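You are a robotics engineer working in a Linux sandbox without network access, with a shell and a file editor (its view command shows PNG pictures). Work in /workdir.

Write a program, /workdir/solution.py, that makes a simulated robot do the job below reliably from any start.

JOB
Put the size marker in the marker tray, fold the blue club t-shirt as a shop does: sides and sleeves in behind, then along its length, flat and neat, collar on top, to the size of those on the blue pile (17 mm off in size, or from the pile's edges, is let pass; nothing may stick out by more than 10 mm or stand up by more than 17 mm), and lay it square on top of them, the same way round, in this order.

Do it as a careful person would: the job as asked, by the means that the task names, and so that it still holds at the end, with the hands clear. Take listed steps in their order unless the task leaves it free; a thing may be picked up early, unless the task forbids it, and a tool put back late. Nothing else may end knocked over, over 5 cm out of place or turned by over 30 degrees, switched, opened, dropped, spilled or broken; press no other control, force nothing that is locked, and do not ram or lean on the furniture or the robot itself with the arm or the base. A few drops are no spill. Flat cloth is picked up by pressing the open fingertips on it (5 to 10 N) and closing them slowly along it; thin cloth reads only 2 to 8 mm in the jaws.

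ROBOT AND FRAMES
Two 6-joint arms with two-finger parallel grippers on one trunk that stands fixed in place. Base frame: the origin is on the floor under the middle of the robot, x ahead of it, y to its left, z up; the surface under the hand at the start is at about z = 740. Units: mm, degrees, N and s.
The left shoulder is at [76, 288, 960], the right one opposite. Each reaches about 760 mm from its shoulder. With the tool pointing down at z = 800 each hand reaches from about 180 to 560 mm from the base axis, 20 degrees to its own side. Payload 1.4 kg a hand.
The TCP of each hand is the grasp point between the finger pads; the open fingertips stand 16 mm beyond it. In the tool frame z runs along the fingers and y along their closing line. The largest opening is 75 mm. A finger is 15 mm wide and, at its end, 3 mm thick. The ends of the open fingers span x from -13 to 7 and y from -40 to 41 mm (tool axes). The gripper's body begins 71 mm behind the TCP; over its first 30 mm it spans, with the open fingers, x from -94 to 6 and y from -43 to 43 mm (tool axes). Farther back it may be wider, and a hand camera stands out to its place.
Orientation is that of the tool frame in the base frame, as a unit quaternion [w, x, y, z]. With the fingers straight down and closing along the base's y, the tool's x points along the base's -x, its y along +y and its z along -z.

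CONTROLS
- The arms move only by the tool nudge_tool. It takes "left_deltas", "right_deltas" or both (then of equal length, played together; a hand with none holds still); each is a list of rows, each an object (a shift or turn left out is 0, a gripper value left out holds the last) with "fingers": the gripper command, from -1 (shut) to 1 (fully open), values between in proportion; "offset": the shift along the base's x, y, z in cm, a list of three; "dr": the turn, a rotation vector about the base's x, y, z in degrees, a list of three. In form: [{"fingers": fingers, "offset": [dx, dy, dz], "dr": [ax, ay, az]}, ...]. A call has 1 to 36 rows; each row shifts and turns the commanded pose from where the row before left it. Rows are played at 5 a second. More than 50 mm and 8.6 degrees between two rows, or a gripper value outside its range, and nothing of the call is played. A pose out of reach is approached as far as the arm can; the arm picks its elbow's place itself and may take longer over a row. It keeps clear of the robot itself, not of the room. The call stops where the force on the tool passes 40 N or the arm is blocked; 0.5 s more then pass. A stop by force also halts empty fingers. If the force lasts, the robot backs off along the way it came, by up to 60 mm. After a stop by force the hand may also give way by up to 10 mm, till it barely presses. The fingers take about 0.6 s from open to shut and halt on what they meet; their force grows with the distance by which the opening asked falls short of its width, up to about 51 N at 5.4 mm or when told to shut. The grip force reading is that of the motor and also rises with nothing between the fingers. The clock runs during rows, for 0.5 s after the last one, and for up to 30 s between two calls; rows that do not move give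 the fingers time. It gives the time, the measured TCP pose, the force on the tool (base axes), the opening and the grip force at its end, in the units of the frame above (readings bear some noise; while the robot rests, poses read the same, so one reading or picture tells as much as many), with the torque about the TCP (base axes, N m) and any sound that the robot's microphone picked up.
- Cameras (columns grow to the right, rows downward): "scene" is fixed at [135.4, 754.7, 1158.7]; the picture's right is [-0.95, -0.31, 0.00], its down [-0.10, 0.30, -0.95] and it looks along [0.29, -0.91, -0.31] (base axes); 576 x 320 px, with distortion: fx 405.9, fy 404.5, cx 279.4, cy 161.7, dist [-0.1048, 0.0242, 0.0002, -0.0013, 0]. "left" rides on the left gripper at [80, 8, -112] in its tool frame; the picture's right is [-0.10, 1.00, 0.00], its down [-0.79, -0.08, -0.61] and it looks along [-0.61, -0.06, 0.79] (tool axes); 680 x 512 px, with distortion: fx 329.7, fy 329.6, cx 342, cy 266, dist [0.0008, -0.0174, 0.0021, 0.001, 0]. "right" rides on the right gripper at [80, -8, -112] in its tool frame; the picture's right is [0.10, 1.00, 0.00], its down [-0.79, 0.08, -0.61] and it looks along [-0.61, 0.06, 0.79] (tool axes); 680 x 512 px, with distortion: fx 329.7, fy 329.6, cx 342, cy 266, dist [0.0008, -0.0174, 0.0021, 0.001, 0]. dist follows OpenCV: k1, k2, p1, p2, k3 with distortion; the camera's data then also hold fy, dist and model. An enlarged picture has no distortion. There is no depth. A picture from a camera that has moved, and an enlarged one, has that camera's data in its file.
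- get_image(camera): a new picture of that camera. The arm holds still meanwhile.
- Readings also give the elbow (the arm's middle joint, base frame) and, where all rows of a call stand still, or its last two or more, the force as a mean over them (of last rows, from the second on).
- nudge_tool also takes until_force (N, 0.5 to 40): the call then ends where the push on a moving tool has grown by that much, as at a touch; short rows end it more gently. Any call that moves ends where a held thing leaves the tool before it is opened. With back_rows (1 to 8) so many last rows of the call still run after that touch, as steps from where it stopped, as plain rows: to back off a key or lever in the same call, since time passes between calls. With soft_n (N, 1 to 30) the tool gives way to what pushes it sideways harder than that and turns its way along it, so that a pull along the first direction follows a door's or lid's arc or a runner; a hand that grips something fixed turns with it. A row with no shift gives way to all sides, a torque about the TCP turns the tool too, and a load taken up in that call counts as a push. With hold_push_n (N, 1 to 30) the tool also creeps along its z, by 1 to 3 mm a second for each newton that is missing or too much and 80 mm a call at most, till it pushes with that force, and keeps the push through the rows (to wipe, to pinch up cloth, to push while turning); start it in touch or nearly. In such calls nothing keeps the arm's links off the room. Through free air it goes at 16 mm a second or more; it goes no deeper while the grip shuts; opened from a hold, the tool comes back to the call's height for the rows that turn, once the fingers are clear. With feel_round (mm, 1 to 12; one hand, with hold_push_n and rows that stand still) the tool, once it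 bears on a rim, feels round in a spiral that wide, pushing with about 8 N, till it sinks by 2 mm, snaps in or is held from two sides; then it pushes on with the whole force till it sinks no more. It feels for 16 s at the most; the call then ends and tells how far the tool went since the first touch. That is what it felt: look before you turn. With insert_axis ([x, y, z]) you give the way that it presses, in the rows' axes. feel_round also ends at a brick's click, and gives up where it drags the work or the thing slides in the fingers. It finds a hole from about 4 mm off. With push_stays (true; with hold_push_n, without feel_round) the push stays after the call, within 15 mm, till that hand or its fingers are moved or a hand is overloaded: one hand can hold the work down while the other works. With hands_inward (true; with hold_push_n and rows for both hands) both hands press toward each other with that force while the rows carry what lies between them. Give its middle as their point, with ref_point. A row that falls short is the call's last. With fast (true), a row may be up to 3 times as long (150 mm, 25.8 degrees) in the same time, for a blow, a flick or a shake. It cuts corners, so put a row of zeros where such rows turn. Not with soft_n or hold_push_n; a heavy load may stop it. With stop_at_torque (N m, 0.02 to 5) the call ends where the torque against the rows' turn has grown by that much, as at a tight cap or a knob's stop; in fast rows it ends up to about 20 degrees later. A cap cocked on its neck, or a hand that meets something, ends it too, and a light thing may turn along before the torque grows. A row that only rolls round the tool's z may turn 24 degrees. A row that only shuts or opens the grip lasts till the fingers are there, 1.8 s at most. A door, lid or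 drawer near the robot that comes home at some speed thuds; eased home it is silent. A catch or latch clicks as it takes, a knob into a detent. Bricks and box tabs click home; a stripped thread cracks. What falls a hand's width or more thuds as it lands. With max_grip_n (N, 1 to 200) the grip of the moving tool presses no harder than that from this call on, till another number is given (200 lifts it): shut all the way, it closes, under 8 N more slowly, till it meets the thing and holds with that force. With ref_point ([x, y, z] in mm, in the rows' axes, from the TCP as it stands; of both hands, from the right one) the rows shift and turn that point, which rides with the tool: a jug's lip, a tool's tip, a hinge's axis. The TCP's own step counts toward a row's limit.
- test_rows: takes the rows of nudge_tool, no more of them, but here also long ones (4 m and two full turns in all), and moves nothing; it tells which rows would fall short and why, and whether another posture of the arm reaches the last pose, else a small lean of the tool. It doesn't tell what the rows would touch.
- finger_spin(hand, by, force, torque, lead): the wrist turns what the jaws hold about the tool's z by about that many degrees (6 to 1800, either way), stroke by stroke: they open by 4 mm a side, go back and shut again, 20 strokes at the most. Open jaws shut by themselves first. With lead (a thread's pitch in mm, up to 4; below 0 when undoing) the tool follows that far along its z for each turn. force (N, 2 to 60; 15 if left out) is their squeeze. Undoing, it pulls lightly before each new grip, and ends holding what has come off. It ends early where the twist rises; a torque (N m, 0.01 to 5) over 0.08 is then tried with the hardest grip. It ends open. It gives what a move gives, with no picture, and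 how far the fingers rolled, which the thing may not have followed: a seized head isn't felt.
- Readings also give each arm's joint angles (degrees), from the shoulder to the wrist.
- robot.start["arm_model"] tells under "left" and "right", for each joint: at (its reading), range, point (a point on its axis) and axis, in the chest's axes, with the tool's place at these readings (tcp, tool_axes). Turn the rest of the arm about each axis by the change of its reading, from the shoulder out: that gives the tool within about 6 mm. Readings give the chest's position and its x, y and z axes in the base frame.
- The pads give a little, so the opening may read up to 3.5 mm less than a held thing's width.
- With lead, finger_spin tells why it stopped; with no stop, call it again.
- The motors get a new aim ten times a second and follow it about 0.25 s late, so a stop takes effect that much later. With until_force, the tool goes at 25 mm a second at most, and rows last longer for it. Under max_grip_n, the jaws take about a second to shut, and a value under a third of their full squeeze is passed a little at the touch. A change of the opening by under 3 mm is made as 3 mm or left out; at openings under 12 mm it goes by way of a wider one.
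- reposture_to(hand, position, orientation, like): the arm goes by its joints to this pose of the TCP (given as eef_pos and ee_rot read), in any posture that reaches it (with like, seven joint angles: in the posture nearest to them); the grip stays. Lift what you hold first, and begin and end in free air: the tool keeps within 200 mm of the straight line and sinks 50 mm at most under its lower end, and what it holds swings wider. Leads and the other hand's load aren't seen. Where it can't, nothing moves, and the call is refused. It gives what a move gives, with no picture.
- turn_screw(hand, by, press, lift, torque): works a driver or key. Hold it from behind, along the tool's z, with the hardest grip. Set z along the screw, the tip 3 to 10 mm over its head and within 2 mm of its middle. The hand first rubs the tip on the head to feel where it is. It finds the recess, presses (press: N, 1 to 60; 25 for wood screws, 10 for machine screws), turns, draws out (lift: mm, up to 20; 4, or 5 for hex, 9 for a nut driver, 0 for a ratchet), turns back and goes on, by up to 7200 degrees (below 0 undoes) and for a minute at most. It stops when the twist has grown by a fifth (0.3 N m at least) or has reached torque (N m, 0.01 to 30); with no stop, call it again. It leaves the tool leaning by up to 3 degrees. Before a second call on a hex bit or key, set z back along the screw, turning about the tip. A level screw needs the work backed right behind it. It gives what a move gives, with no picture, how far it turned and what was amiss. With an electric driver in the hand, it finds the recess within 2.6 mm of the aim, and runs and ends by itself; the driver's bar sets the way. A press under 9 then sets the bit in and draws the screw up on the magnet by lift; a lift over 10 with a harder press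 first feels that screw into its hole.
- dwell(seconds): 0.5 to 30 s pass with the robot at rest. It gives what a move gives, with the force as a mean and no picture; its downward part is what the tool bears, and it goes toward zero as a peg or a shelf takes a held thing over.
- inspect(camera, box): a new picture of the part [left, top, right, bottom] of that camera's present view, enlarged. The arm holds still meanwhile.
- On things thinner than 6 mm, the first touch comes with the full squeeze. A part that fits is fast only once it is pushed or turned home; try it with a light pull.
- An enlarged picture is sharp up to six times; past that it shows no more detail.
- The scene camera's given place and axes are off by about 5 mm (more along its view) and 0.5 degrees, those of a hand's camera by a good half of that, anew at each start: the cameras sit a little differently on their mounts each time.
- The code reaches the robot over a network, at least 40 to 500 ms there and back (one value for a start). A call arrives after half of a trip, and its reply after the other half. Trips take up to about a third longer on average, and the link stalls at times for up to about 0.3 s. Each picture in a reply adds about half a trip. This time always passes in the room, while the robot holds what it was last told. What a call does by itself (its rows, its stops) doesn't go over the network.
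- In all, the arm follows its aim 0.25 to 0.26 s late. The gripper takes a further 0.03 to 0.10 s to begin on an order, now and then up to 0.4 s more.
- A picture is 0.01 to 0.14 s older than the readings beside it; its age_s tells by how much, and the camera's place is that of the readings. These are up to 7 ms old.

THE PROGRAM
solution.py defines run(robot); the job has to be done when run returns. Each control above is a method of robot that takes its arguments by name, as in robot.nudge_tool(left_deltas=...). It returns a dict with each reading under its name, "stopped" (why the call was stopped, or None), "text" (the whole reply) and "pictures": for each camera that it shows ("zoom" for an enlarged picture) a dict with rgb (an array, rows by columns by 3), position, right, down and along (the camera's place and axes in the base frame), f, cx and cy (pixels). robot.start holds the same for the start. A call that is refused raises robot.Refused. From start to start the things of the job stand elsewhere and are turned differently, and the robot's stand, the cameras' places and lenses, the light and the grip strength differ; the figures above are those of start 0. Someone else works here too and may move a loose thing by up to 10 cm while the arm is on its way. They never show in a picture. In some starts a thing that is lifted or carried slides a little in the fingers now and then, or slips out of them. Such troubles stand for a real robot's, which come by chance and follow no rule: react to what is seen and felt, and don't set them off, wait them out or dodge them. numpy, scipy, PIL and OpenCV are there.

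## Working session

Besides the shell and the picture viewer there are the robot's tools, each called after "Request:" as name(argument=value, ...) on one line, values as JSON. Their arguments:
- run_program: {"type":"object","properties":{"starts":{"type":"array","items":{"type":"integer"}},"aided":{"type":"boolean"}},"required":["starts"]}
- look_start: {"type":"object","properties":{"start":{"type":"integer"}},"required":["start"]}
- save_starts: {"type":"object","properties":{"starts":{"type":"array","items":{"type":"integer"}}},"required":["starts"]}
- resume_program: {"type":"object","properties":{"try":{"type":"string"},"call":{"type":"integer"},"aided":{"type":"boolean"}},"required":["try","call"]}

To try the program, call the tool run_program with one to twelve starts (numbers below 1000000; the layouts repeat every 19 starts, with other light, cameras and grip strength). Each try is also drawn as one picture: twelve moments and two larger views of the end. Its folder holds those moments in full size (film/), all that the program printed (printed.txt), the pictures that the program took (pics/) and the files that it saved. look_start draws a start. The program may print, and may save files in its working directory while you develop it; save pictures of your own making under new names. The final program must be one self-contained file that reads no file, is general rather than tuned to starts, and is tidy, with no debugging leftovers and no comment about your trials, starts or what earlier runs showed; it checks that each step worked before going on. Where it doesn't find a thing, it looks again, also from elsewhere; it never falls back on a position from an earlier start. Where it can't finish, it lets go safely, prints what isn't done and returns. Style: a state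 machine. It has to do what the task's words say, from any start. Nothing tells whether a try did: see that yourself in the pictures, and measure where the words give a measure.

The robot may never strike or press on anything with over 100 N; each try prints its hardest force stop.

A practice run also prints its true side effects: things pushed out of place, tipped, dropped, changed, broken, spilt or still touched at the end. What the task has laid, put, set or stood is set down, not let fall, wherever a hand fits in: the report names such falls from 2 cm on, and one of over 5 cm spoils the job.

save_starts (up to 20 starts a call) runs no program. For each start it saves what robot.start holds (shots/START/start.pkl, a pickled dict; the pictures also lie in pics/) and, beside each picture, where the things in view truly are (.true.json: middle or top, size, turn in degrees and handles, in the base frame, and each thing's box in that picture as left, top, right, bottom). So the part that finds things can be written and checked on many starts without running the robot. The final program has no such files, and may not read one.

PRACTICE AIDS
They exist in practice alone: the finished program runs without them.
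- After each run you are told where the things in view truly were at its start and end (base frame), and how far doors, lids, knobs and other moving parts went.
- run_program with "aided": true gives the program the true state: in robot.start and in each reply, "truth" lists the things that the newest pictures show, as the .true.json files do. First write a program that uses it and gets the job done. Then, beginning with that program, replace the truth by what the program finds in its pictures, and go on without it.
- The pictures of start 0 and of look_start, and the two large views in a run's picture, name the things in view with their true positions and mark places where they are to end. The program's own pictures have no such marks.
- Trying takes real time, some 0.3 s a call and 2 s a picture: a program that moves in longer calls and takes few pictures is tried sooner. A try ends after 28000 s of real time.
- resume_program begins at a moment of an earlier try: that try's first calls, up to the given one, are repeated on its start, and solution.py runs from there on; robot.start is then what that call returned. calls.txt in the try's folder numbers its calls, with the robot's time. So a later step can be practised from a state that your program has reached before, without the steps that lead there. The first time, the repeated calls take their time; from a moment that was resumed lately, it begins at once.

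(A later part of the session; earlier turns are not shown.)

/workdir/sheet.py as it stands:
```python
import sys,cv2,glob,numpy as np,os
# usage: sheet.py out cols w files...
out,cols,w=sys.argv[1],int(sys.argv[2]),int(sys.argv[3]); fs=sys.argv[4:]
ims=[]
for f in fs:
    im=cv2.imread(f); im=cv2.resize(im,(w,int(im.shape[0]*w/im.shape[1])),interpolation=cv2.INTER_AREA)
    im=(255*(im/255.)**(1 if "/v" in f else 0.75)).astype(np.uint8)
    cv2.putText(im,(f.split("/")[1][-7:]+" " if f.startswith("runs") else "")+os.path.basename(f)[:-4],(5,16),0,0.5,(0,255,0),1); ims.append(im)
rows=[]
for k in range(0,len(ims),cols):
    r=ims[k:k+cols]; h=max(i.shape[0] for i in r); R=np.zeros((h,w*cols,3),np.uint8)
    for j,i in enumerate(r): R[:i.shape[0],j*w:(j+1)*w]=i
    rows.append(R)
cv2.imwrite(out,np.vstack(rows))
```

```bash
cd /workdir && cat part2.py devkit.py e9.py mk.sh show.sh
```

```text
# ---------------------------------------------------------------- surveying

# Looks at the flat shirt for the left hand, mirrored for the right one:
# mm short of its middle, mm aside, height, degrees of spin, least lean and sideways tilt.
SURVEY = [(100, 60, 1000, 0, 6, 25), (0, 75, 880, 80, 0, 0), (150, -60, 875, 20, 16, 25), (100, 0, 875, -60, 0, 25),
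          (150, 75, 875, -60, 16, -25), (0, 0, 930, 0, 0, -25)]


def survey_pose(arm, middle, short, aside, height, spin, lean, tilt):
    mirror, way = np.sign(arm.base[1]), bearing(middle - arm.base)
    radius = np.clip(np.linalg.norm((middle - arm.base)[:2]) - short, 330, 440)
    tip = arm.base * [1, 1, 0] + radius * toward(way) + mirror * aside * toward(way + 90) + height * UP
    return Pose(tip, turn(mirror * tilt * toward(way)) @ arm.reaching(tip, way + mirror * spin, lean, spare=14).axes)


def rest_pose(arm):
    tip = arm.base * [1, 1, 0] + [270, 0, 1000]
    return arm.reaching(tip, 0)


def sight(view, shirt):
    """The camera fixed on the flat shirt's outline, or None."""
    fix = fix_camera(view, shirt)
    if fix is None or fix.share < 0.7:
        other = fix_camera(view, match_shirt([view])[0])
        if other is not None and (fix is None or other.share > fix.share):
            fix = other
    return fix if fix is not None and fix.share > 0.55 else None


def survey(rig):
    pictures = rig.state["pictures"]
    views = [rig.hand_view(hand, pictures[hand]) for hand in HANDS]
    shirt, score = match_shirt(views + [View(pictures["scene"])])
    sightings = [(view, fix) for view in views if (fix := sight(view, shirt))]
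    if sightings:
        shirt, _ = rig.calibrate(sightings, shirt)
    for hand, other in (HANDS, HANDS[::-1]):
        rig.move({other: rest_pose(rig.arms[other])}, openings={other: 75})
        for look in SURVEY:
            rig.move({hand: survey_pose(rig.arms[hand], shirt.at(SHIRT_LENGTH / 2, 0), *look)}, openings={hand: 75})
            view = rig.look(hand)
            views.append(view)
            if fix := sight(view, shirt):
                sightings.append((view, fix))
                shirt, misfit = rig.calibrate(sightings, shirt)
            log("survey", hand, fix and round(fix.share, 2), np.array(shirt))
    log("misfit", misfit)
    for view in views:
        view.centre, view.axes = rig.camera(view, rig.arms[view.hand].errors)
    return shirt, views


def watch_pose(arm, target, facing=0.0, height=1020.0):
    """A pose from which the hand camera has the target in the free part of its picture."""
    for lean in range(0, 50, 4):
        axes = tool_axes(facing, lean, facing)
        camera_height = height + (axes @ ([80, 0, -112] - TIP))[2] - target[2]
        camera = target - camera_height * np.tan(np.radians(19 + lean)) * toward(facing) + camera_height * UP
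        pose = Pose(camera - axes @ ([80, 0, -112] - TIP), axes)
        if arm.solve(pose)[1] > 10:
            break
    return pose


def fit_shirt(views, guess):
    """The flat shirt's place from calibrated views, and the share of the edges that agree with it."""
    points = np.vstack([view.on_plane(pixels, CLOTH_Z) for view in views if len(pixels := view.cloth_edges()[0])])
    shirt = guess
    for reach in (30, 20, 12, 8, 5, 4, 3, 3):
        local = shirt.local(points)
        distance, nearest = EDGE_TREE.query(local)
        normal = EDGE_NORMALS[nearest]
        weight = 1 / (1 + (distance / reach) ** 2)
        slopes = np.c_[normal, np.radians(local[:, 0] * normal[:, 1] - local[:, 1] * normal[:, 0])]
        miss = ((local - EDGE_POINTS[nearest]) * normal).sum(1)
        shirt = shirt.moved(*np.linalg.lstsq(slopes * weight[:, None], miss * weight, rcond=None)[0])
    return shirt, (distance < 5).sum() / max((distance < 40).sum(), 1)

# ---------------------------------------------------------------- dev only
import time, pickle, os
np.set_printoptions(precision=1, suppress=True, linewidth=200)
_log = open('log.txt', 'a')
def log(*a):
    _log.write(' '.join(str(x) for x in a) + '\n'); _log.flush()
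def truth(r, name):
    return ([o for o in r.get('truth') or [] if o['name'] == name] + [None])[0]
def shirt_truth(sh):
    c=np.array(sh['own_corners'])[:,:2]; v=(c[0]-c[1])+(c[3]-c[2]); return Frame(*c.mean(0),bearing(v)-90).moved(-173.5)
class Spy:
    def __init__(s, r): s.r = r; s.start = r.start; s.Refused = r.Refused; s.n = 0; s.m = ''; s.tag = ''; s.rig=None; s.seen={}
    def __getattr__(s, k):
        def f(**kw):
            t = time.time(); r = getattr(s.r, k)(**kw); s.n += 1
            for o in r.get('truth') or []: s.seen[o['name']]=o
            if 'left_eef_pos' in r:
                msg = f"{s.n} [{s.tag}] t={r['time_s']} rt={time.time()-t:.0f} {(r['stopped'] or '')[:70]}"
                old=s.rig.state; s.rig.state=r
                for h in HANDS:
                    if h + '_deltas' in kw: msg += f" | {h[0]} {s.rig.pose(h).tip} F{np.round(r[h+'_ft_force']).astype(int)} w{r[h+'_gripper_width']} g{r[h+'_grip_force']}"
                s.rig.state=old
                log(msg)
                for l in r['text'].split('\n'):
                    if not (l.startswith(('left_', 'right_', 'chest', 'time_s', 'stopped in')) or 'allow a turn' in l or 'stops so far' in l): log('     !', l[:170])
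            o = truth(r, 'blue club t-shirt')
            if o:
                m = '   truth ' + ' '.join(f"{k}={np.array(v).astype(int).tolist() if k!='lies_open' else v}" for k, v in o.items() if k not in ('name', 'corners', 'box'))
                if m != s.m: log(m)
                s.m = m
            return r
        return f
def begin(robot):
    spy = Spy(robot); rig = Rig(spy); spy.rig = rig
    if 'left_eef_pos' not in robot.start: rig.state = spy.dwell(seconds=0.5)
    return rig
def key(rig):
    p = rig.robot.r.get_image(camera='scene')['pictures']['scene']
    return '/workdir/tmp/state_%d_%d_%d.pkl' % tuple(int(round(x * 10)) for x in p['position'])
def calibrated(rig):
    k = rig.key = key(rig)
    if os.path.exists(k):
        d = pickle.load(open(k, 'rb')); shirt = Frame(*d['shirt'])
        for h in HANDS: rig.arms[h].errors = d[h]
    else:
        shirt, views = survey(rig)
        pickle.dump(dict(shirt=tuple(shirt), **{h: rig.arms[h].errors for h in HANDS}), open(k, 'wb'))
    for h in HANDS: log(h, rig.arms[h].errors)
    o = truth(rig.robot.start, 'blue club t-shirt')
    log('shirt', np.array(shirt), o and np.array(shirt) - shirt_truth(o))
    return shirt
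def check(rig, ways, n=5):
    at = {h: rig.pose(h) for h in HANDS}; m = [999] * 4
    ways = {h: w if isinstance(w, list) else [w] for h, w in ways.items()}
    for goals in zip(*ways.values()):
        goals = {**at, **dict(zip(ways, goals))}
        for t in np.arange(1, n + 1) / n:
            P = {h: blend(at[h], goals[h], t) for h in HANDS}; B = {h: rig.arms[h].balls(P[h]) for h in HANDS}
            m = np.minimum(m, [rig.arms[h].solve(P[h])[1] for h in HANDS] + [gap_between(*B.values()), min(gap_to_stand(b) for b in B.values())])
        at = goals
    return m
def go(rig, tag, ways, **kw):
    rig.robot.tag = tag; m = check(rig, ways)
    if (m < [2, 2, 25, 15]).any(): log('   tight', tag, m)
    return rig.move(ways, **kw)
def plan_view(views, frame=Frame(0, 0, 0), xr=(150, 850), yr=(-500, 500), z=746, s=1.0):
    G = grid_on(frame, np.arange(xr[1], xr[0], -s), np.arange(yr[1], yr[0], -s), z); out = np.zeros(G.shape, np.float32); W = np.zeros(G.shape[:2], np.float32) + 1e-9
    for v in views:
        d = v.centre - G; w = (d[..., 2] / np.linalg.norm(d, axis=2)) ** 12 * v.sample(cv2.erode(v.clear, np.ones((3, 3)), borderValue=0).astype(np.float32), G)
        out += v.sample(v.rgb, G) * w[..., None]; W += w
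    im = (255 * (out / W[..., None] / 255) ** .7).astype(np.uint8)
    for x in range(-1000, 1000, 100):
        if xr[0] < x <= xr[1]: r = int((xr[1] - x) / s); im[r, ::4] = 255; cv2.putText(im, str(x), (2, r - 2), 0, 0.4, (255, 0, 0), 1)
        if yr[0] < x <= yr[1]: c = int((yr[1] - x) / s); im[::4, c] = 255; cv2.putText(im, str(x), (c + 2, 12), 0, 0.4, (255, 0, 0), 1)
    return im
def overview(rig, middle, name=None, apart=125, facing=22):
    ways = {h: watch_pose(rig.arms[h], np.array([middle[0], middle[1] + m * (apart-55), 745.]), -m * facing) for h, m in zip(HANDS, (1, -1))}
    go(rig, 'look', ways, openings={h: 75 for h in HANDS})
    views = [rig.look(h) for h in HANDS]
    if name: cv2.imwrite(name + '.png', plan_view(views, xr=(150, 750), yr=(int(middle[1]) - 350, int(middle[1]) + 350))[..., ::-1])
    return views
HEMS=[(273,130),(199,141),(180,131),(254,152),(284,60),(198,173),(248,86),(246,115),(208,-145),(270,134),(236,49),(261,35),(295,79),(220,49),(302,13),(279,53),(246,162),(242,65),(240,80)]
TRAYS=[(555,-275),(555,-275),(505,-275),(555,-325),(605,-375),(505,-275),(505,-275),(555,-325),(505,-525),(555,-325),(555,-325),(555,-325),(555,-325),(505,-325),(605,-375),(555,-325),(555,-275),(555,-325),(555,-325)]
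def layout(shirt):
    return int(np.argmin([np.hypot(shirt.x-x,shirt.y-y) for x,y in HEMS]))
def lifted(pose, dz): return Pose(pose.tip + dz * UP, pose.axes)
def on_table(pose): return lifted(pose, 6 * abs(pose.axes[2, 0]))
def zoom(rig, p, half=60):
    v = rig.sv = getattr(rig, 'sv', None) or rig.look('scene'); u = v.project(np.array([p]))[0]
    x, y = np.clip(u[0], half, 576 - half), np.clip(u[1], half * .56, 320 - half * .56)
    rig.robot.inspect(camera='scene', box=[int(x - half), int(y - half * .55), int(x + half), int(y + half * .55)])
def each(f): return {h: f(h, m) for h, m in zip(HANDS, (1, -1))}
def run_ways(rig, tag, ws, **kw): return go(rig, tag, {h: [w[h] for w in ws] for h in ws[0]}, **kw)
def descend(rig, poses, widths, last=3):
    run_ways(rig, 'above', [{h: lifted(p, z) for h, p in poses.items()} for z in (70, 24)], openings=widths)
    go(rig, 'near', {h: lifted(p, last) for h, p in poses.items()}, step=12)
    log('    aim', *[(poses[h].tip, rig.pose(h).tip - poses[h].tip) for h in poses])
STILL = {'offset': [0, 0, 0]}
def pinch(rig, widths, push=7, n=4, wait=6, axis=False):
    rows = {h: [STILL] * wait + [{'fingers': finger_command(w)} for w in np.linspace(widths[h], 0, n + 1)[1:]] for h in widths}
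    rig.robot.tag = f'pinch {widths} push{push} n{n} wait{wait}'
    rig.play(rows, hold_push_n=push, **({'insert_axis': [0, 0, -1]} if axis else {}))
def slide(rig, c0, c1, spots, width=0, push=4, facing=None):
    def at(t, z):
        F = Frame(*(np.array(c0) + t * (np.array(c1) - c0)))
        return {h: rig.arms[h].reaching(F.at(*sp, z), bearing(F.at(*sp) - rig.arms[h].base) * .5 if facing is None else F.yaw + facing[h], spare=16) for h, sp in spots.items()}
    descend(rig, at(0, 743), {h: width for h in spots}, last=2)
    rig.robot.tag = 'slide'; ws = [at(t, 743) for t in np.linspace(0, 1, 7)[1:]]; ways = {h: [w[h] for w in ws] for h in spots}; log('   check', check(rig, ways))
    rows = rig.rows_along(ways, 14)
    rig.play({h: [STILL] * 5 + rows[h] + [STILL] for h in rows}, hold_push_n=push)
    go(rig, 'up', {h: lifted(rig.pose(h), 40) for h in spots}, step=20)
def find(rig, guess, name=None):
    views = overview(rig, guess.at(226, 0), name); S, share = fit_shirt(views, guess); log('found', np.array(S), round(share, 2), 'off', np.array(S) - guess); return S
def run(robot):
    rig=begin(robot); S=calibrated(rig); L=layout(S); edge=TRAYS[L][0]-380; yc=TRAYS[L][1]+440; A=rig.arms
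    go(rig,'rest',{h:rest_pose(A[h]) for h in HANDS})
    goal=Frame(edge+270,yc,90).moved(-226)
    slide(rig,S.moved(226),goal.moved(226),{'left':(80,80),'right':(-110,-70)})
    S=find(rig,goal,'v1')
    tests={15:[(40,7,4,6),(40,7,1,6),(25,7,3,6)],17:[(40,7,4,6),(40,10,8,6),(55,7,4,6)],0:[(40,5,4,6),(30,10,4,6),(30,7,8,6)],9:[(40,14,4,6),(20,7,3,6),(55,7,2,6)],
           4:[(30,7,3,6),(30,7,3,12),(30,4,3,6)],2:[(30,7,3,6),(40,7,3,6),(22,7,3,6)]}[L]
    for k,(w,push,n,wait) in enumerate(tests):
        if L in(4,2): P={'left':A['left'].reaching(S.at(430-w/2+7,95),0),'right':A['right'].reaching(S.at(w/2-7,95),0)}
        else: P={'left':A['left'].reaching(S.at(410,95),S.yaw-180),'right':A['right'].reaching(S.at(14,95),S.yaw)}
        descend(rig,P,each(lambda h,m:w)); pinch(rig,each(lambda h,m:w),push,n,wait)
        go(rig,'lift',each(lambda h,m:lifted(P[h],45)),step=15); rig.look('left'); rig.look('right')
        go(rig,'down',each(lambda h,m:lifted(P[h],6)),step=15)
        rig.robot.tag='open'; rig.play(each(lambda h,m:[{'fingers':finger_command(w)}]))
        go(rig,'up',each(lambda h,m:lifted(P[h],50)),step=25)
        S=find(rig,S,'v2' if k==2 else None)
#!/bin/bash
cat core.py part2.py devkit.py "$@" > solution.py
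#!/bin/bash
# show.sh nruns npics cols width
date +%T; fs=""; vs=""
for r in $(ls -d runs/* | tail -$1); do echo "== $r"; grep -v "${SKIP:-^survey}" $r/log.txt | cut -c1-210 | tail -n ${N:-60}; grep -A14 Traceback $r/printed.txt; fs="$fs $(ls $r/pics/*.png | tail -n $2)"; vs="$vs $(ls $r/v*.png 2>/dev/null)"; done
python3 sheet.py tmp/a.png ${3:-4} ${4:-440} $fs; [ -n "$(echo $vs)" ] && python3 sheet.py tmp/b.png ${VC:-3} ${VW:-620} $vs; true
```

```bash
cd /workdir && ls runs/011_start15 runs/011_start15/pics runs/011_start15/film; python3 sheet.py tmp/b.png 3 600 runs/011_start*/v1.png; head -c 3500 runs/011_start15/log.txt
```

```text
runs/011_start15:
calls.txt
film
film.png
log.txt
pics
printed.txt
solution.py
v1.png
v2.png

runs/011_start15/film:
00_0s.png
01_0s.png
02_13s.png
03_18s.png
04_29s.png
05_34s.png
06_51s.png
07_57s.png
08_68s.png
09_76s.png
10_87s.png
11_88s.png

runs/011_start15/pics:
000_left.json
000_left.png
000_right.json
000_right.png
000_scene.json
000_scene.png
001_scene.json
001_scene.png
010_left.json
010_left.png
011_right.json
011_right.png
019_left.json
019_left.png
020_right.json
020_right.png
026_left.json
026_left.png
027_right.json
027_right.png
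034_left.json
034_left.png
035_right.json
035_right.png
041_left.json
041_left.png
043_right.json
043_right.png
050_left.json
050_left.png
051_right.json
051_right.png
057_left.json
057_left.png
059_right.json
059_right.png
left [ 0.2 -0.  -0.2  1.9 -2.8  0.7 11.1  2.6 -1.7  0.2 -1.1  0.1 -0.3  2.6 -0.7 -0.  -0.4 -0. ]
right [-0.2  0.2  0.5  0.5 -0.3  0.4 -3.1 -2.6  1.6 -0.  -0.9 -0.1  3.8  1.5 -7.6 -0.2 -0.3 -0. ]
shirt [275.7  50.1  11. ] [-3.4 -2.6 -0.6]
1 [rest] t=2.7 rt=1  | l [ 331.7  298.5 1001. ] F[-2  0 -1] w75.0 g0.1 | r [ 325.8 -299.3  999.9] F[-2  0 -2] w75.0 g0.0
   truth centre=[506, 99, 742] top_z=748 own_corners=[[246, 216, 742], [313, -110, 742], [669, -125, 743], [568, 369, 743]] lies_open=1.0 neck=[705, 140, 742]
   tight above [  0.1  13.5  97.7 142.6]
2 [above] t=6.0 rt=2  | l [552.1 189.1 769. ] F[1 0 0] w0.0 g38.1 | r [404.8  -0.4 769.9] F[-1  0  0] w0.0 g37.4
3 [near] t=7.5 rt=2  | l [565.3 186.1 745.1] F[-6  2  1] w0.0 g38.6 | r [404.4   4.1 745.1] F[-1 -2  1] w0.0 g37.4
    aim (array([560.8, 187. , 743. ]), array([ 4.6, -1. ,  2.1])) (array([402.9,   3.5, 743. ]), array([1.4, 0.6, 2.1]))
   check [17.2 16.8 98.3 96. ]
4 [slide] t=13.2 rt=42  | l [371.5 195.6 739.5] F[4 1 7] w0.0 g38.0 | r [510.2   7.  743.9] F[-5 -4  3] w0.0 g37.4
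   truth centre=[446, 123, 746] top_z=771 own_corners=[[250, -56, 742], [573, -113, 742], [687, 159, 743], [273, 314, 743]] lies_open=0.87 neck=[505, 243, 752]
5 [up] t=14.7 rt=13  | l [367.2 195.3 775.5] F[ 0  0 -2] w0.0 g38.3 | r [516.6   9.  776.6] F[ 0  0 -2] w0.0 g36.8
   truth centre=[446, 123, 745] top_z=772 own_corners=[[251, -57, 742], [574, -113, 742], [687, 159, 742], [272, 312, 742]] lies_open=0.87 neck=[505, 244, 750]
6 [look] t=17.4 rt=2  | l [ 311.3  239.2 1020.5] F[ 0  0 -1] w74.5 g0.0 | r [ 282.3  -18.3 1023.3] F[ 1  0 -1] w74.9 g0.1
found [410.  -91.6  79.5] 0.53 off [-35.   19.4 -10.5]
9 [above] t=22.5 rt=8  | l [381.8 328.1 770.1] F[0 0 0] w39.5 g0.0 | r [314.5 -68.7 771.7] F[0 0 1] w39.9 g0.1
10 [near] t=24.0 rt=4  | l [392.8 328.9 746. ] F[-1  0  2] w39.5 g0.1 | r [319.8 -60.4 745.5] F[-2 -1  1] w39.9 g0.1
    aim (array([391.2, 328.8, 743. ]), array([1.6, 0.1, 3. ])) (array([319.1, -60.6, 743. ]), array([0.6, 0.1, 2.5]))
11 [pinch {'left': 40, 'right': 40} push7 n4 wait6] t=27.5 rt=40  | l [391.6 331.1 737.3] F[-2 -2  7] w0.0 g39.0 | r [320.2 -59.7 740.8] F[-2 -2  8] w3.6 g29.6
   truth centre=[443, 121, 745] top_z=772 own_corners=[[268, -68, 742], [558, -123, 742], [687, 159, 742], [271, 312, 743]] lies_open=0.87 neck=[505, 244, 750]
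12 [lift] t=29.2 rt=23  | l [396.2 328.3 782.7] F[ 0  1 -1] w0.0 g38.9 | r [321.5 -59.6 781. ] F[ 1  2 -2] w3.6 g29.9
   truth centre=[443, 120, 747] top_z=792 own_corners=[[282, -71, 742], [558, -123, 742], [687, 159, 742], [269, 309, 743]] lies_open=0.86 neck=[506, 244, 750]
   truth centre=[443, 119, 747] top_z=793 own_corners=[[283, -71, 742], [557, -124, 742], [687, 159, 742], [268, 309, 743]] lies_open=0.86 neck=[506, 245, 750]
15 [down] t=31.8 rt=19  | l [386.5 329.6 753.2] F[-1  0  0] w0.0 g39.0 | r [317.2 -62.8 753.4] F[-1 -1  1] w3.6 g30.0
   truth centre=[442, 119, 745] top_z=772 own_corners=[[266, -70, 742], [557, -124, 742], [687, 159, 742], [268, 308, 743]] lies_open=0.87 neck=[506, 245, 750]
16 [open] t=33.1 rt=10  | l [388.  329.6 752.3] F[0 0 1] w40.0 g0.0 | r [317.5 -61.8 752.9] F[ 0 -1  1] w39.6 g0.1
   truth centre=[442, 119, 745] top_z=772 own_corners=[[250, -66, 742], [557, -124, 742], [687, 159, 742], [268, 309, 742]] lies_open=0.89 neck=[506, 245, 750]
17 [up] t=34.4 rt=2  | l [393.5 328.5 790.4] F[ 1  1 -1] w40.0 g0.0 | r [321.6 -57.6 789.3] F[ 0  0 -2] w39.6 g0.0
18 [look] t=37.7 rt=4  | l [ 315.8  253.2 1019.9] F[0 0 0] w75
```

View /workdir/tmp/b.png

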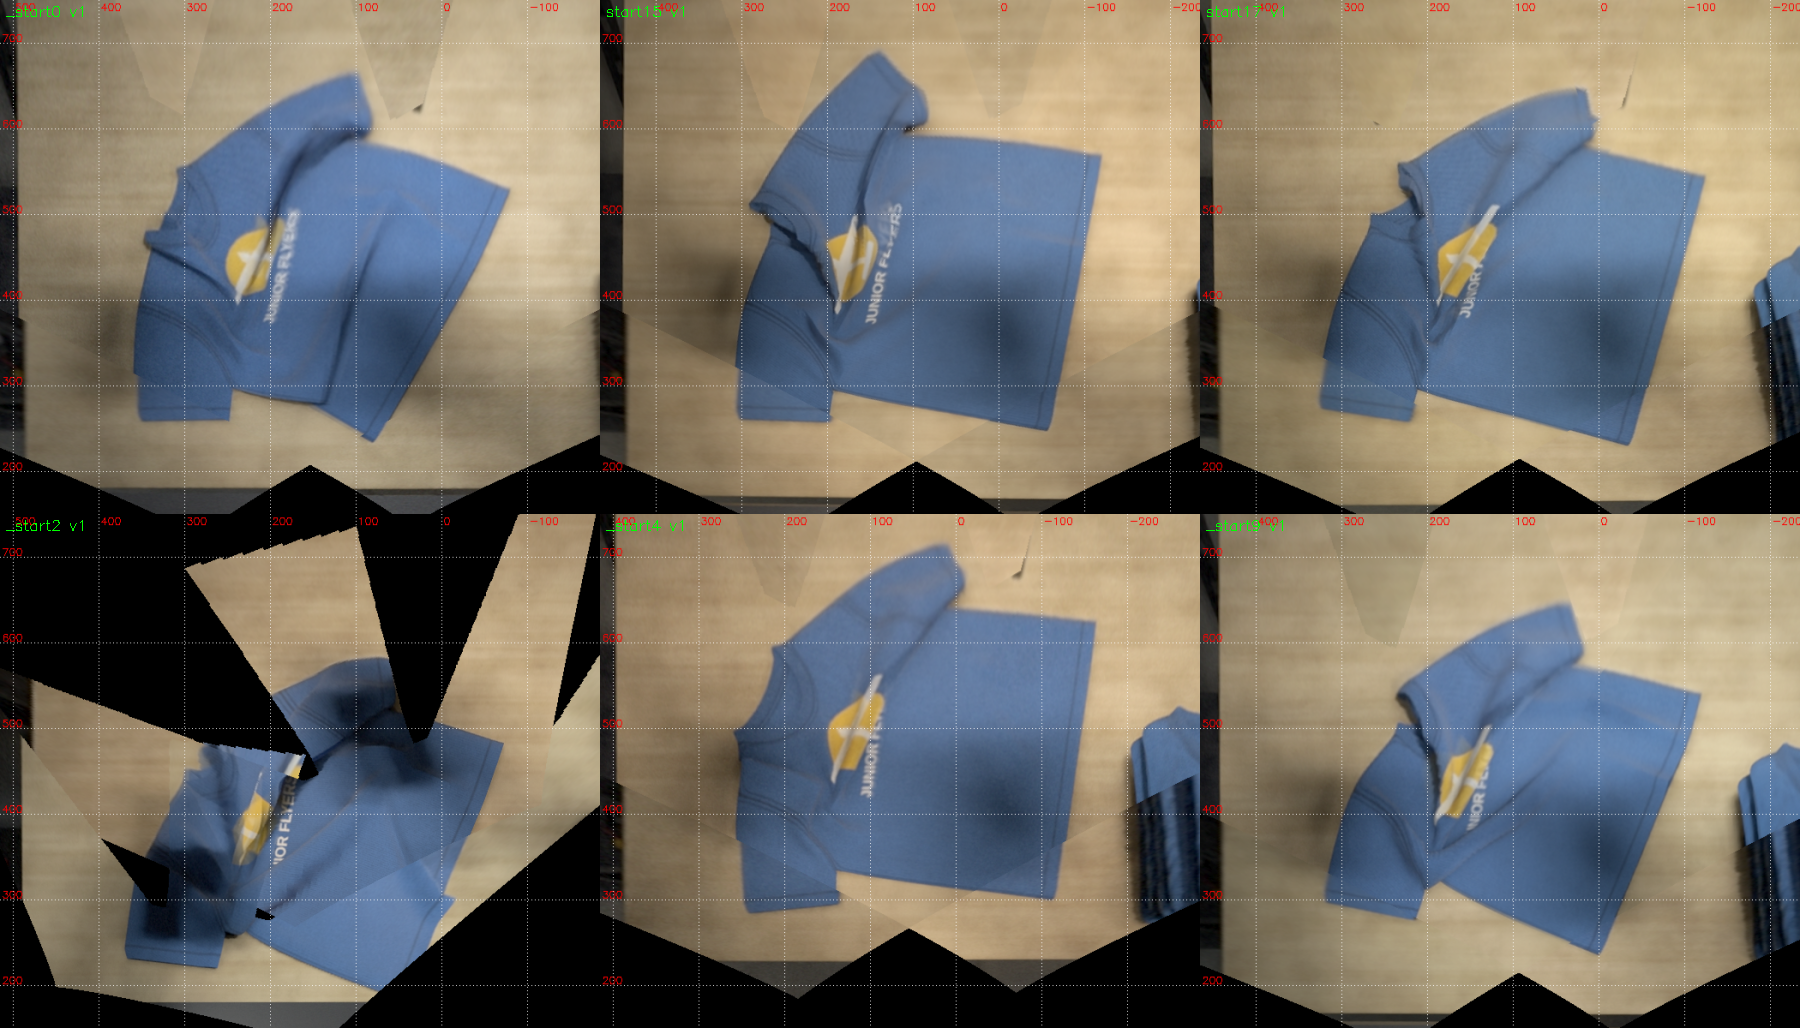

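```bash
cd /workdir && cat e8.py; sed -n 1,30p runs/010_start15/log.txt | grep -v survey | cut -c1-220; cat e7.py | head -60; ls runs
```

```text
def run(robot):
    rig=begin(robot); S=calibrated(rig); L=layout(S); edge=TRAYS[L][0]-380; yc=TRAYS[L][1]+440; A=rig.arms
    go(rig,'rest',{h:rest_pose(A[h]) for h in HANDS})
    if L in(15,9):
        goal=Frame(edge+262,yc,70).moved(-226); c0=S.moved(226); c1=goal.moved(226)
        spots={'left':(90,70),'right':(-90,-70)} if L==15 else {'right':(10,0)}
        def at(t,z):
            F=Frame(*(np.array(c0)+t*(np.array(c1)-c0))); return {h:A[h].reaching(F.at(*sp,z),F.yaw-(35 if L==15 else 0),least=8 if L==15 else 0) for h,sp in spots.items()}
        op={h:40 if L==15 else 75 for h in spots}
        go(rig,'above',at(0,800),openings=op); go(rig,'near',at(0,748),step=15); rig.settle(at(0,748))
        rig.robot.tag='press'; rig.play({h:[{'offset':[0,0,0]}]*2 for h in spots},hold_push_n=4)
        ws=[at(t,743) for t in np.linspace(0,1,5)[1:]]
        go(rig,'slide',{h:[w[h] for w in ws] for h in spots},step=12,hold_push_n=4)
        rig.look('scene')
        go(rig,'up',{h:lifted(rig.pose(h),70) for h in spots},step=20)
        overview(rig,c1.at(0,0),'v1'); rig.look('scene'); return
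    W=95; SL,SH=412,8
    pr=on_table(A['right'].reaching(S.at(SH,W),S.yaw+90,heading=S.yaw+90,least=10,spare=12))
    go(rig,'above',{'right':lifted(pr,50)},openings={'right':30})
    pinch(rig,{'right':pr},{'right':30},drift={'right':12*toward(S.yaw)}); rig.look('right'); zoom(rig,pr.tip)
    pr=on_table(Pose(S.at(SH+10,W),tool_axes(S.yaw+90,42,S.yaw+80)))
    go(rig,'lean',{'right':lifted(pr,8)})
    pl=on_table(A['left'].reaching(S.at(SL,W),S.yaw,heading=S.yaw,least=36,spare=12))
    go(rig,'above',{'left':[Pose(pl.tip+[-120,40,110],pl.axes),lifted(pl,30)]},openings={'left':40})
    pinch(rig,{'left':pl},{'left':40}); rig.look('left'); zoom(rig,pl.tip)
    span=SL-SH-10; F0=S.moved((SL+SH+10)/2,W); F1=Frame(edge+225,yc,65).moved((SL+SH+10)/2-226,W)
    def way(F,z,ll=20,lr=20): return {'left':A['left'].reaching(F.at(span/2,0,z),F.yaw-15,least=ll),'right':A['right'].reaching(F.at(-span/2,0,z),min(F.yaw+90,120),least=lr)}
    def run_(tag,ws,**kw): return go(rig,tag,{h:[w[h] for w in ws] for h in HANDS},**kw)
    h=270 if L==17 else 210; T=F1.moved(0,-h); M=F0.moved(0,-60,3); mid=lambda t:Frame(*(np.array(M)+t*(np.array(T)-M)))
    run_('up',[way(M,743+80,36,40),way(mid(.33),743+170,30,35),way(mid(.66),743+h,25,25),way(T,743+h)],step=22)
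    rig.look('scene')
    run_('lay',[way(F1.moved(0,-d),743+z) for d,z in[(h*.75,h*.8),(100,100)]],step=18); rig.look('scene')
    run_('lay',[way(F1.moved(0,-d),743+z,15,15) for d,z in[(30,35),(0,10)]],step=14); rig.look('left'); rig.look('right')
    rig.robot.tag='open'; rig.play({h:[{'fingers':finger_command(22)}]*2 for h in HANDS})
    run_('off',[way(F1.moved(0,8),743+25,15,15),way(F1.moved(0,10),743+80,15,15)],step=15)
    overview(rig,F1.at(0,-95),'v1'); rig.look('scene')
1 [] t=2.5 rt=1  | r [ 327.8 -300.  1000. ] F[-3  0 -2] w75.0 g0.1
   truth centre=[506, 99, 742] top_z=748 own_corners=[[246, 216, 742], [313, -110, 742], [669, -125, 743], [568, 369, 743]] lies_open=1.0 neck=[705, 140, 742]
2 [] t=4.8 rt=1  | l [421.6 187.6 996.2] F[ 3 -2  0] w75.0 g0.0
4 [] t=9.0 rt=2  | l [494.  179.  885.9] F[-1  0  0] w75.0 g0.1
6 [] t=12.5 rt=2  | l [330.3  94.9 870.6] F[ 1 -3  0] w75.0 g0.0
8 [] t=16.5 rt=2  | l [407.5 129.4 875.8] F[-3  2  0] w75.0 g0.0
10 [] t=19.5 rt=2  | l [393.8 227.5 874.2] F[3 0 0] w75.0 g0.1
12 [] t=22.9 rt=2  | l [459.3 103.3 932. ] F[-2  1  1] w75.0 g0.1
14 [] t=25.9 rt=1  | l [329.1 294.8 998.6] F[2 0 1] w75.0 g0.0
15 [] t=28.4 rt=1  | r [423.  -46.7 998.8] F[-2 -3 -2] w75.0 g0.1
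17 [] t=32.6 rt=3  | r [441.4 -68.3 883.3] F[0 0 0] w75.0 g0.0
19 [] t=36.2 rt=2  | r [342.5  40.5 870.3] F[3 4 0] w75.0 g0.0
21 [] t=40.3 rt=3  | r [390.5  -2.7 877.4] F[1 0 0] w75.0 g0.1
23 [] t=43.3 rt=2  | r [438.7 -71.6 873.7] F[1 0 0] w75.0 g0.1
25 [] t=46.8 rt=3  | r [392.   -1.9 931.1] F[-4 -2 -2] w75.0 g0.1
misfit [1.2 0.8 1.3 1.1 0.4 1.4 1.  0.3 1.  1.1 0.7 1.1 1.2]
left [ 0.2 -0.  -0.2  1.9 -2.8  0.7 11.1  2.6 -1.7  0.2 -1.1  0.1 -0.3  2.6 -0.7 -0.  -0.4 -0. ]
right [-0.2  0.2  0.5  0.5 -0.3  0.4 -3.1 -2.6  1.6 -0.  -0.9 -0.1  3.8  1.5 -7.6 -0.2 -0.3 -0. ]
import json
def camera(h,p,R):
    M=R.as_matrix(); s=1 if h=='left' else -1
    return p+M@[80,8*s,-112],M@[-.1*s,1,0],M@[-.79,-.08*s,-.61],M@[-.61,-.06*s,.79]
def run(robot):
    g=Rig(robot); rng=np.random.default_rng(1)
    sh=truth(robot.start,'blue club t-shirt')
    o,u,v,yaw=shirt_frame(sh)
    out=np.array([o+a*u+b*v*s-15*UP for s in(1,-1) for a,b in[(0,80),(0,166),(140,166),(280,167),(270,212),(347,253),(400,170),(445,70)]])
    recs=[]
    park={'left':((150,500,1050),ori(65,10)),'right':((250,-330,1050),ori(-10,10))}
    def free(h,p,R):
        p0,R0=g.pos(h),g.rot(h); d=(R*R0.inv()).as_rotvec(); oh='left' if h=='right' else 'right'
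        for t in np.linspace(0.1,1,10):
            w=(p0+(p-p0)*t,Rot.from_rotvec(d*t)*R0)
            if ik(h,*w)[1]<2: return False
            ot=(g.pos(oh),g.rot(oh))
            if (gap(w,ot) if h=='left' else gap(ot,w))<40: return False
            S=spheres(h,*w)
            if (S[:,2]-S[:,3]).min()<795 or ((S[:,1]-S[:,3]<o[1]-250)&(S[:,2]-S[:,3]<860)).any(): return False
        return True
    for h in('left','right'):
        oh='left' if h=='right' else 'right'
        g.path('park',step=45,astep=8,**{oh:[(*park[oh],1)]})
        n=0
        for k in range(20000):
            p=o+rng.uniform(-30,440)*u+rng.uniform(-200,200)*v; p[2]=rng.choice([830,860,900,980,1060])
            if p[0]<190: continue
            R=ori(rng.uniform(-180,180),rng.uniform(0,55),0); R=R*Rot.from_euler('z',rng.uniform(-180,180),degrees=True)
            if ik(h,p,R)[1]<3: continue
            c,r,d,a=camera(h,p,R); Q=out-c; z=Q@a; x=Q@r/z*330+342; y=Q@d/z*330+266
            vis=(z>0)&(x>10)&(x<670)&(y>10)&((y<230)|((y<400)&((x<130)|(x>550))))
            if vis.sum()<8 or not free(h,p,R): continue
            g.path('go',step=45,astep=8,hold=2,**{h:[(p,R,1)]})
            for j in range(3 if n%8==0 else 1):
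                if j:
                    e=np.array([8,20,15.])*(1 if j==1 else -1)
                    g.nudge('back',**{h+'_deltas':[{'offset':list(e/10)},{'offset':[0,0,0]},{'offset':list(-e/10)},{'offset':[0,0,0]},{'offset':[0,0,0]}]})
                c=g.pic(h)
                recs.append(dict(h=h,q=g.last[h+'_joint angles'],p=g.last[h+'_eef_pos'],rot=g.last[h+'_ee_rot'],F=g.last[h+'_ft_force'],T=g.last[h+'_ft_torque'],cam=list(map(float,c['position'])),cmd=list(p),j=j))
            n+=1
            if n>=32: break
        g.path('up',step=45,astep=8,**{h:[(g.pos(h)*[.8,1,0]+1000*UP,ori(0,20),1)]})
    json.dump(dict(recs=recs,sh=sh,arm=robot.start['arm_model']),open('cal.json','w'))
002_start0
003_start15
004_start15
005_start15
005_start9
006_start15
007_start15
007_start17
008_start15
008_start17
009_start0
009_start15
009_start17
009_start9
010_start0
010_start15
010_start17
010_start9
011_start0
011_start15
011_start17
011_start2
011_start4
011_start9
```

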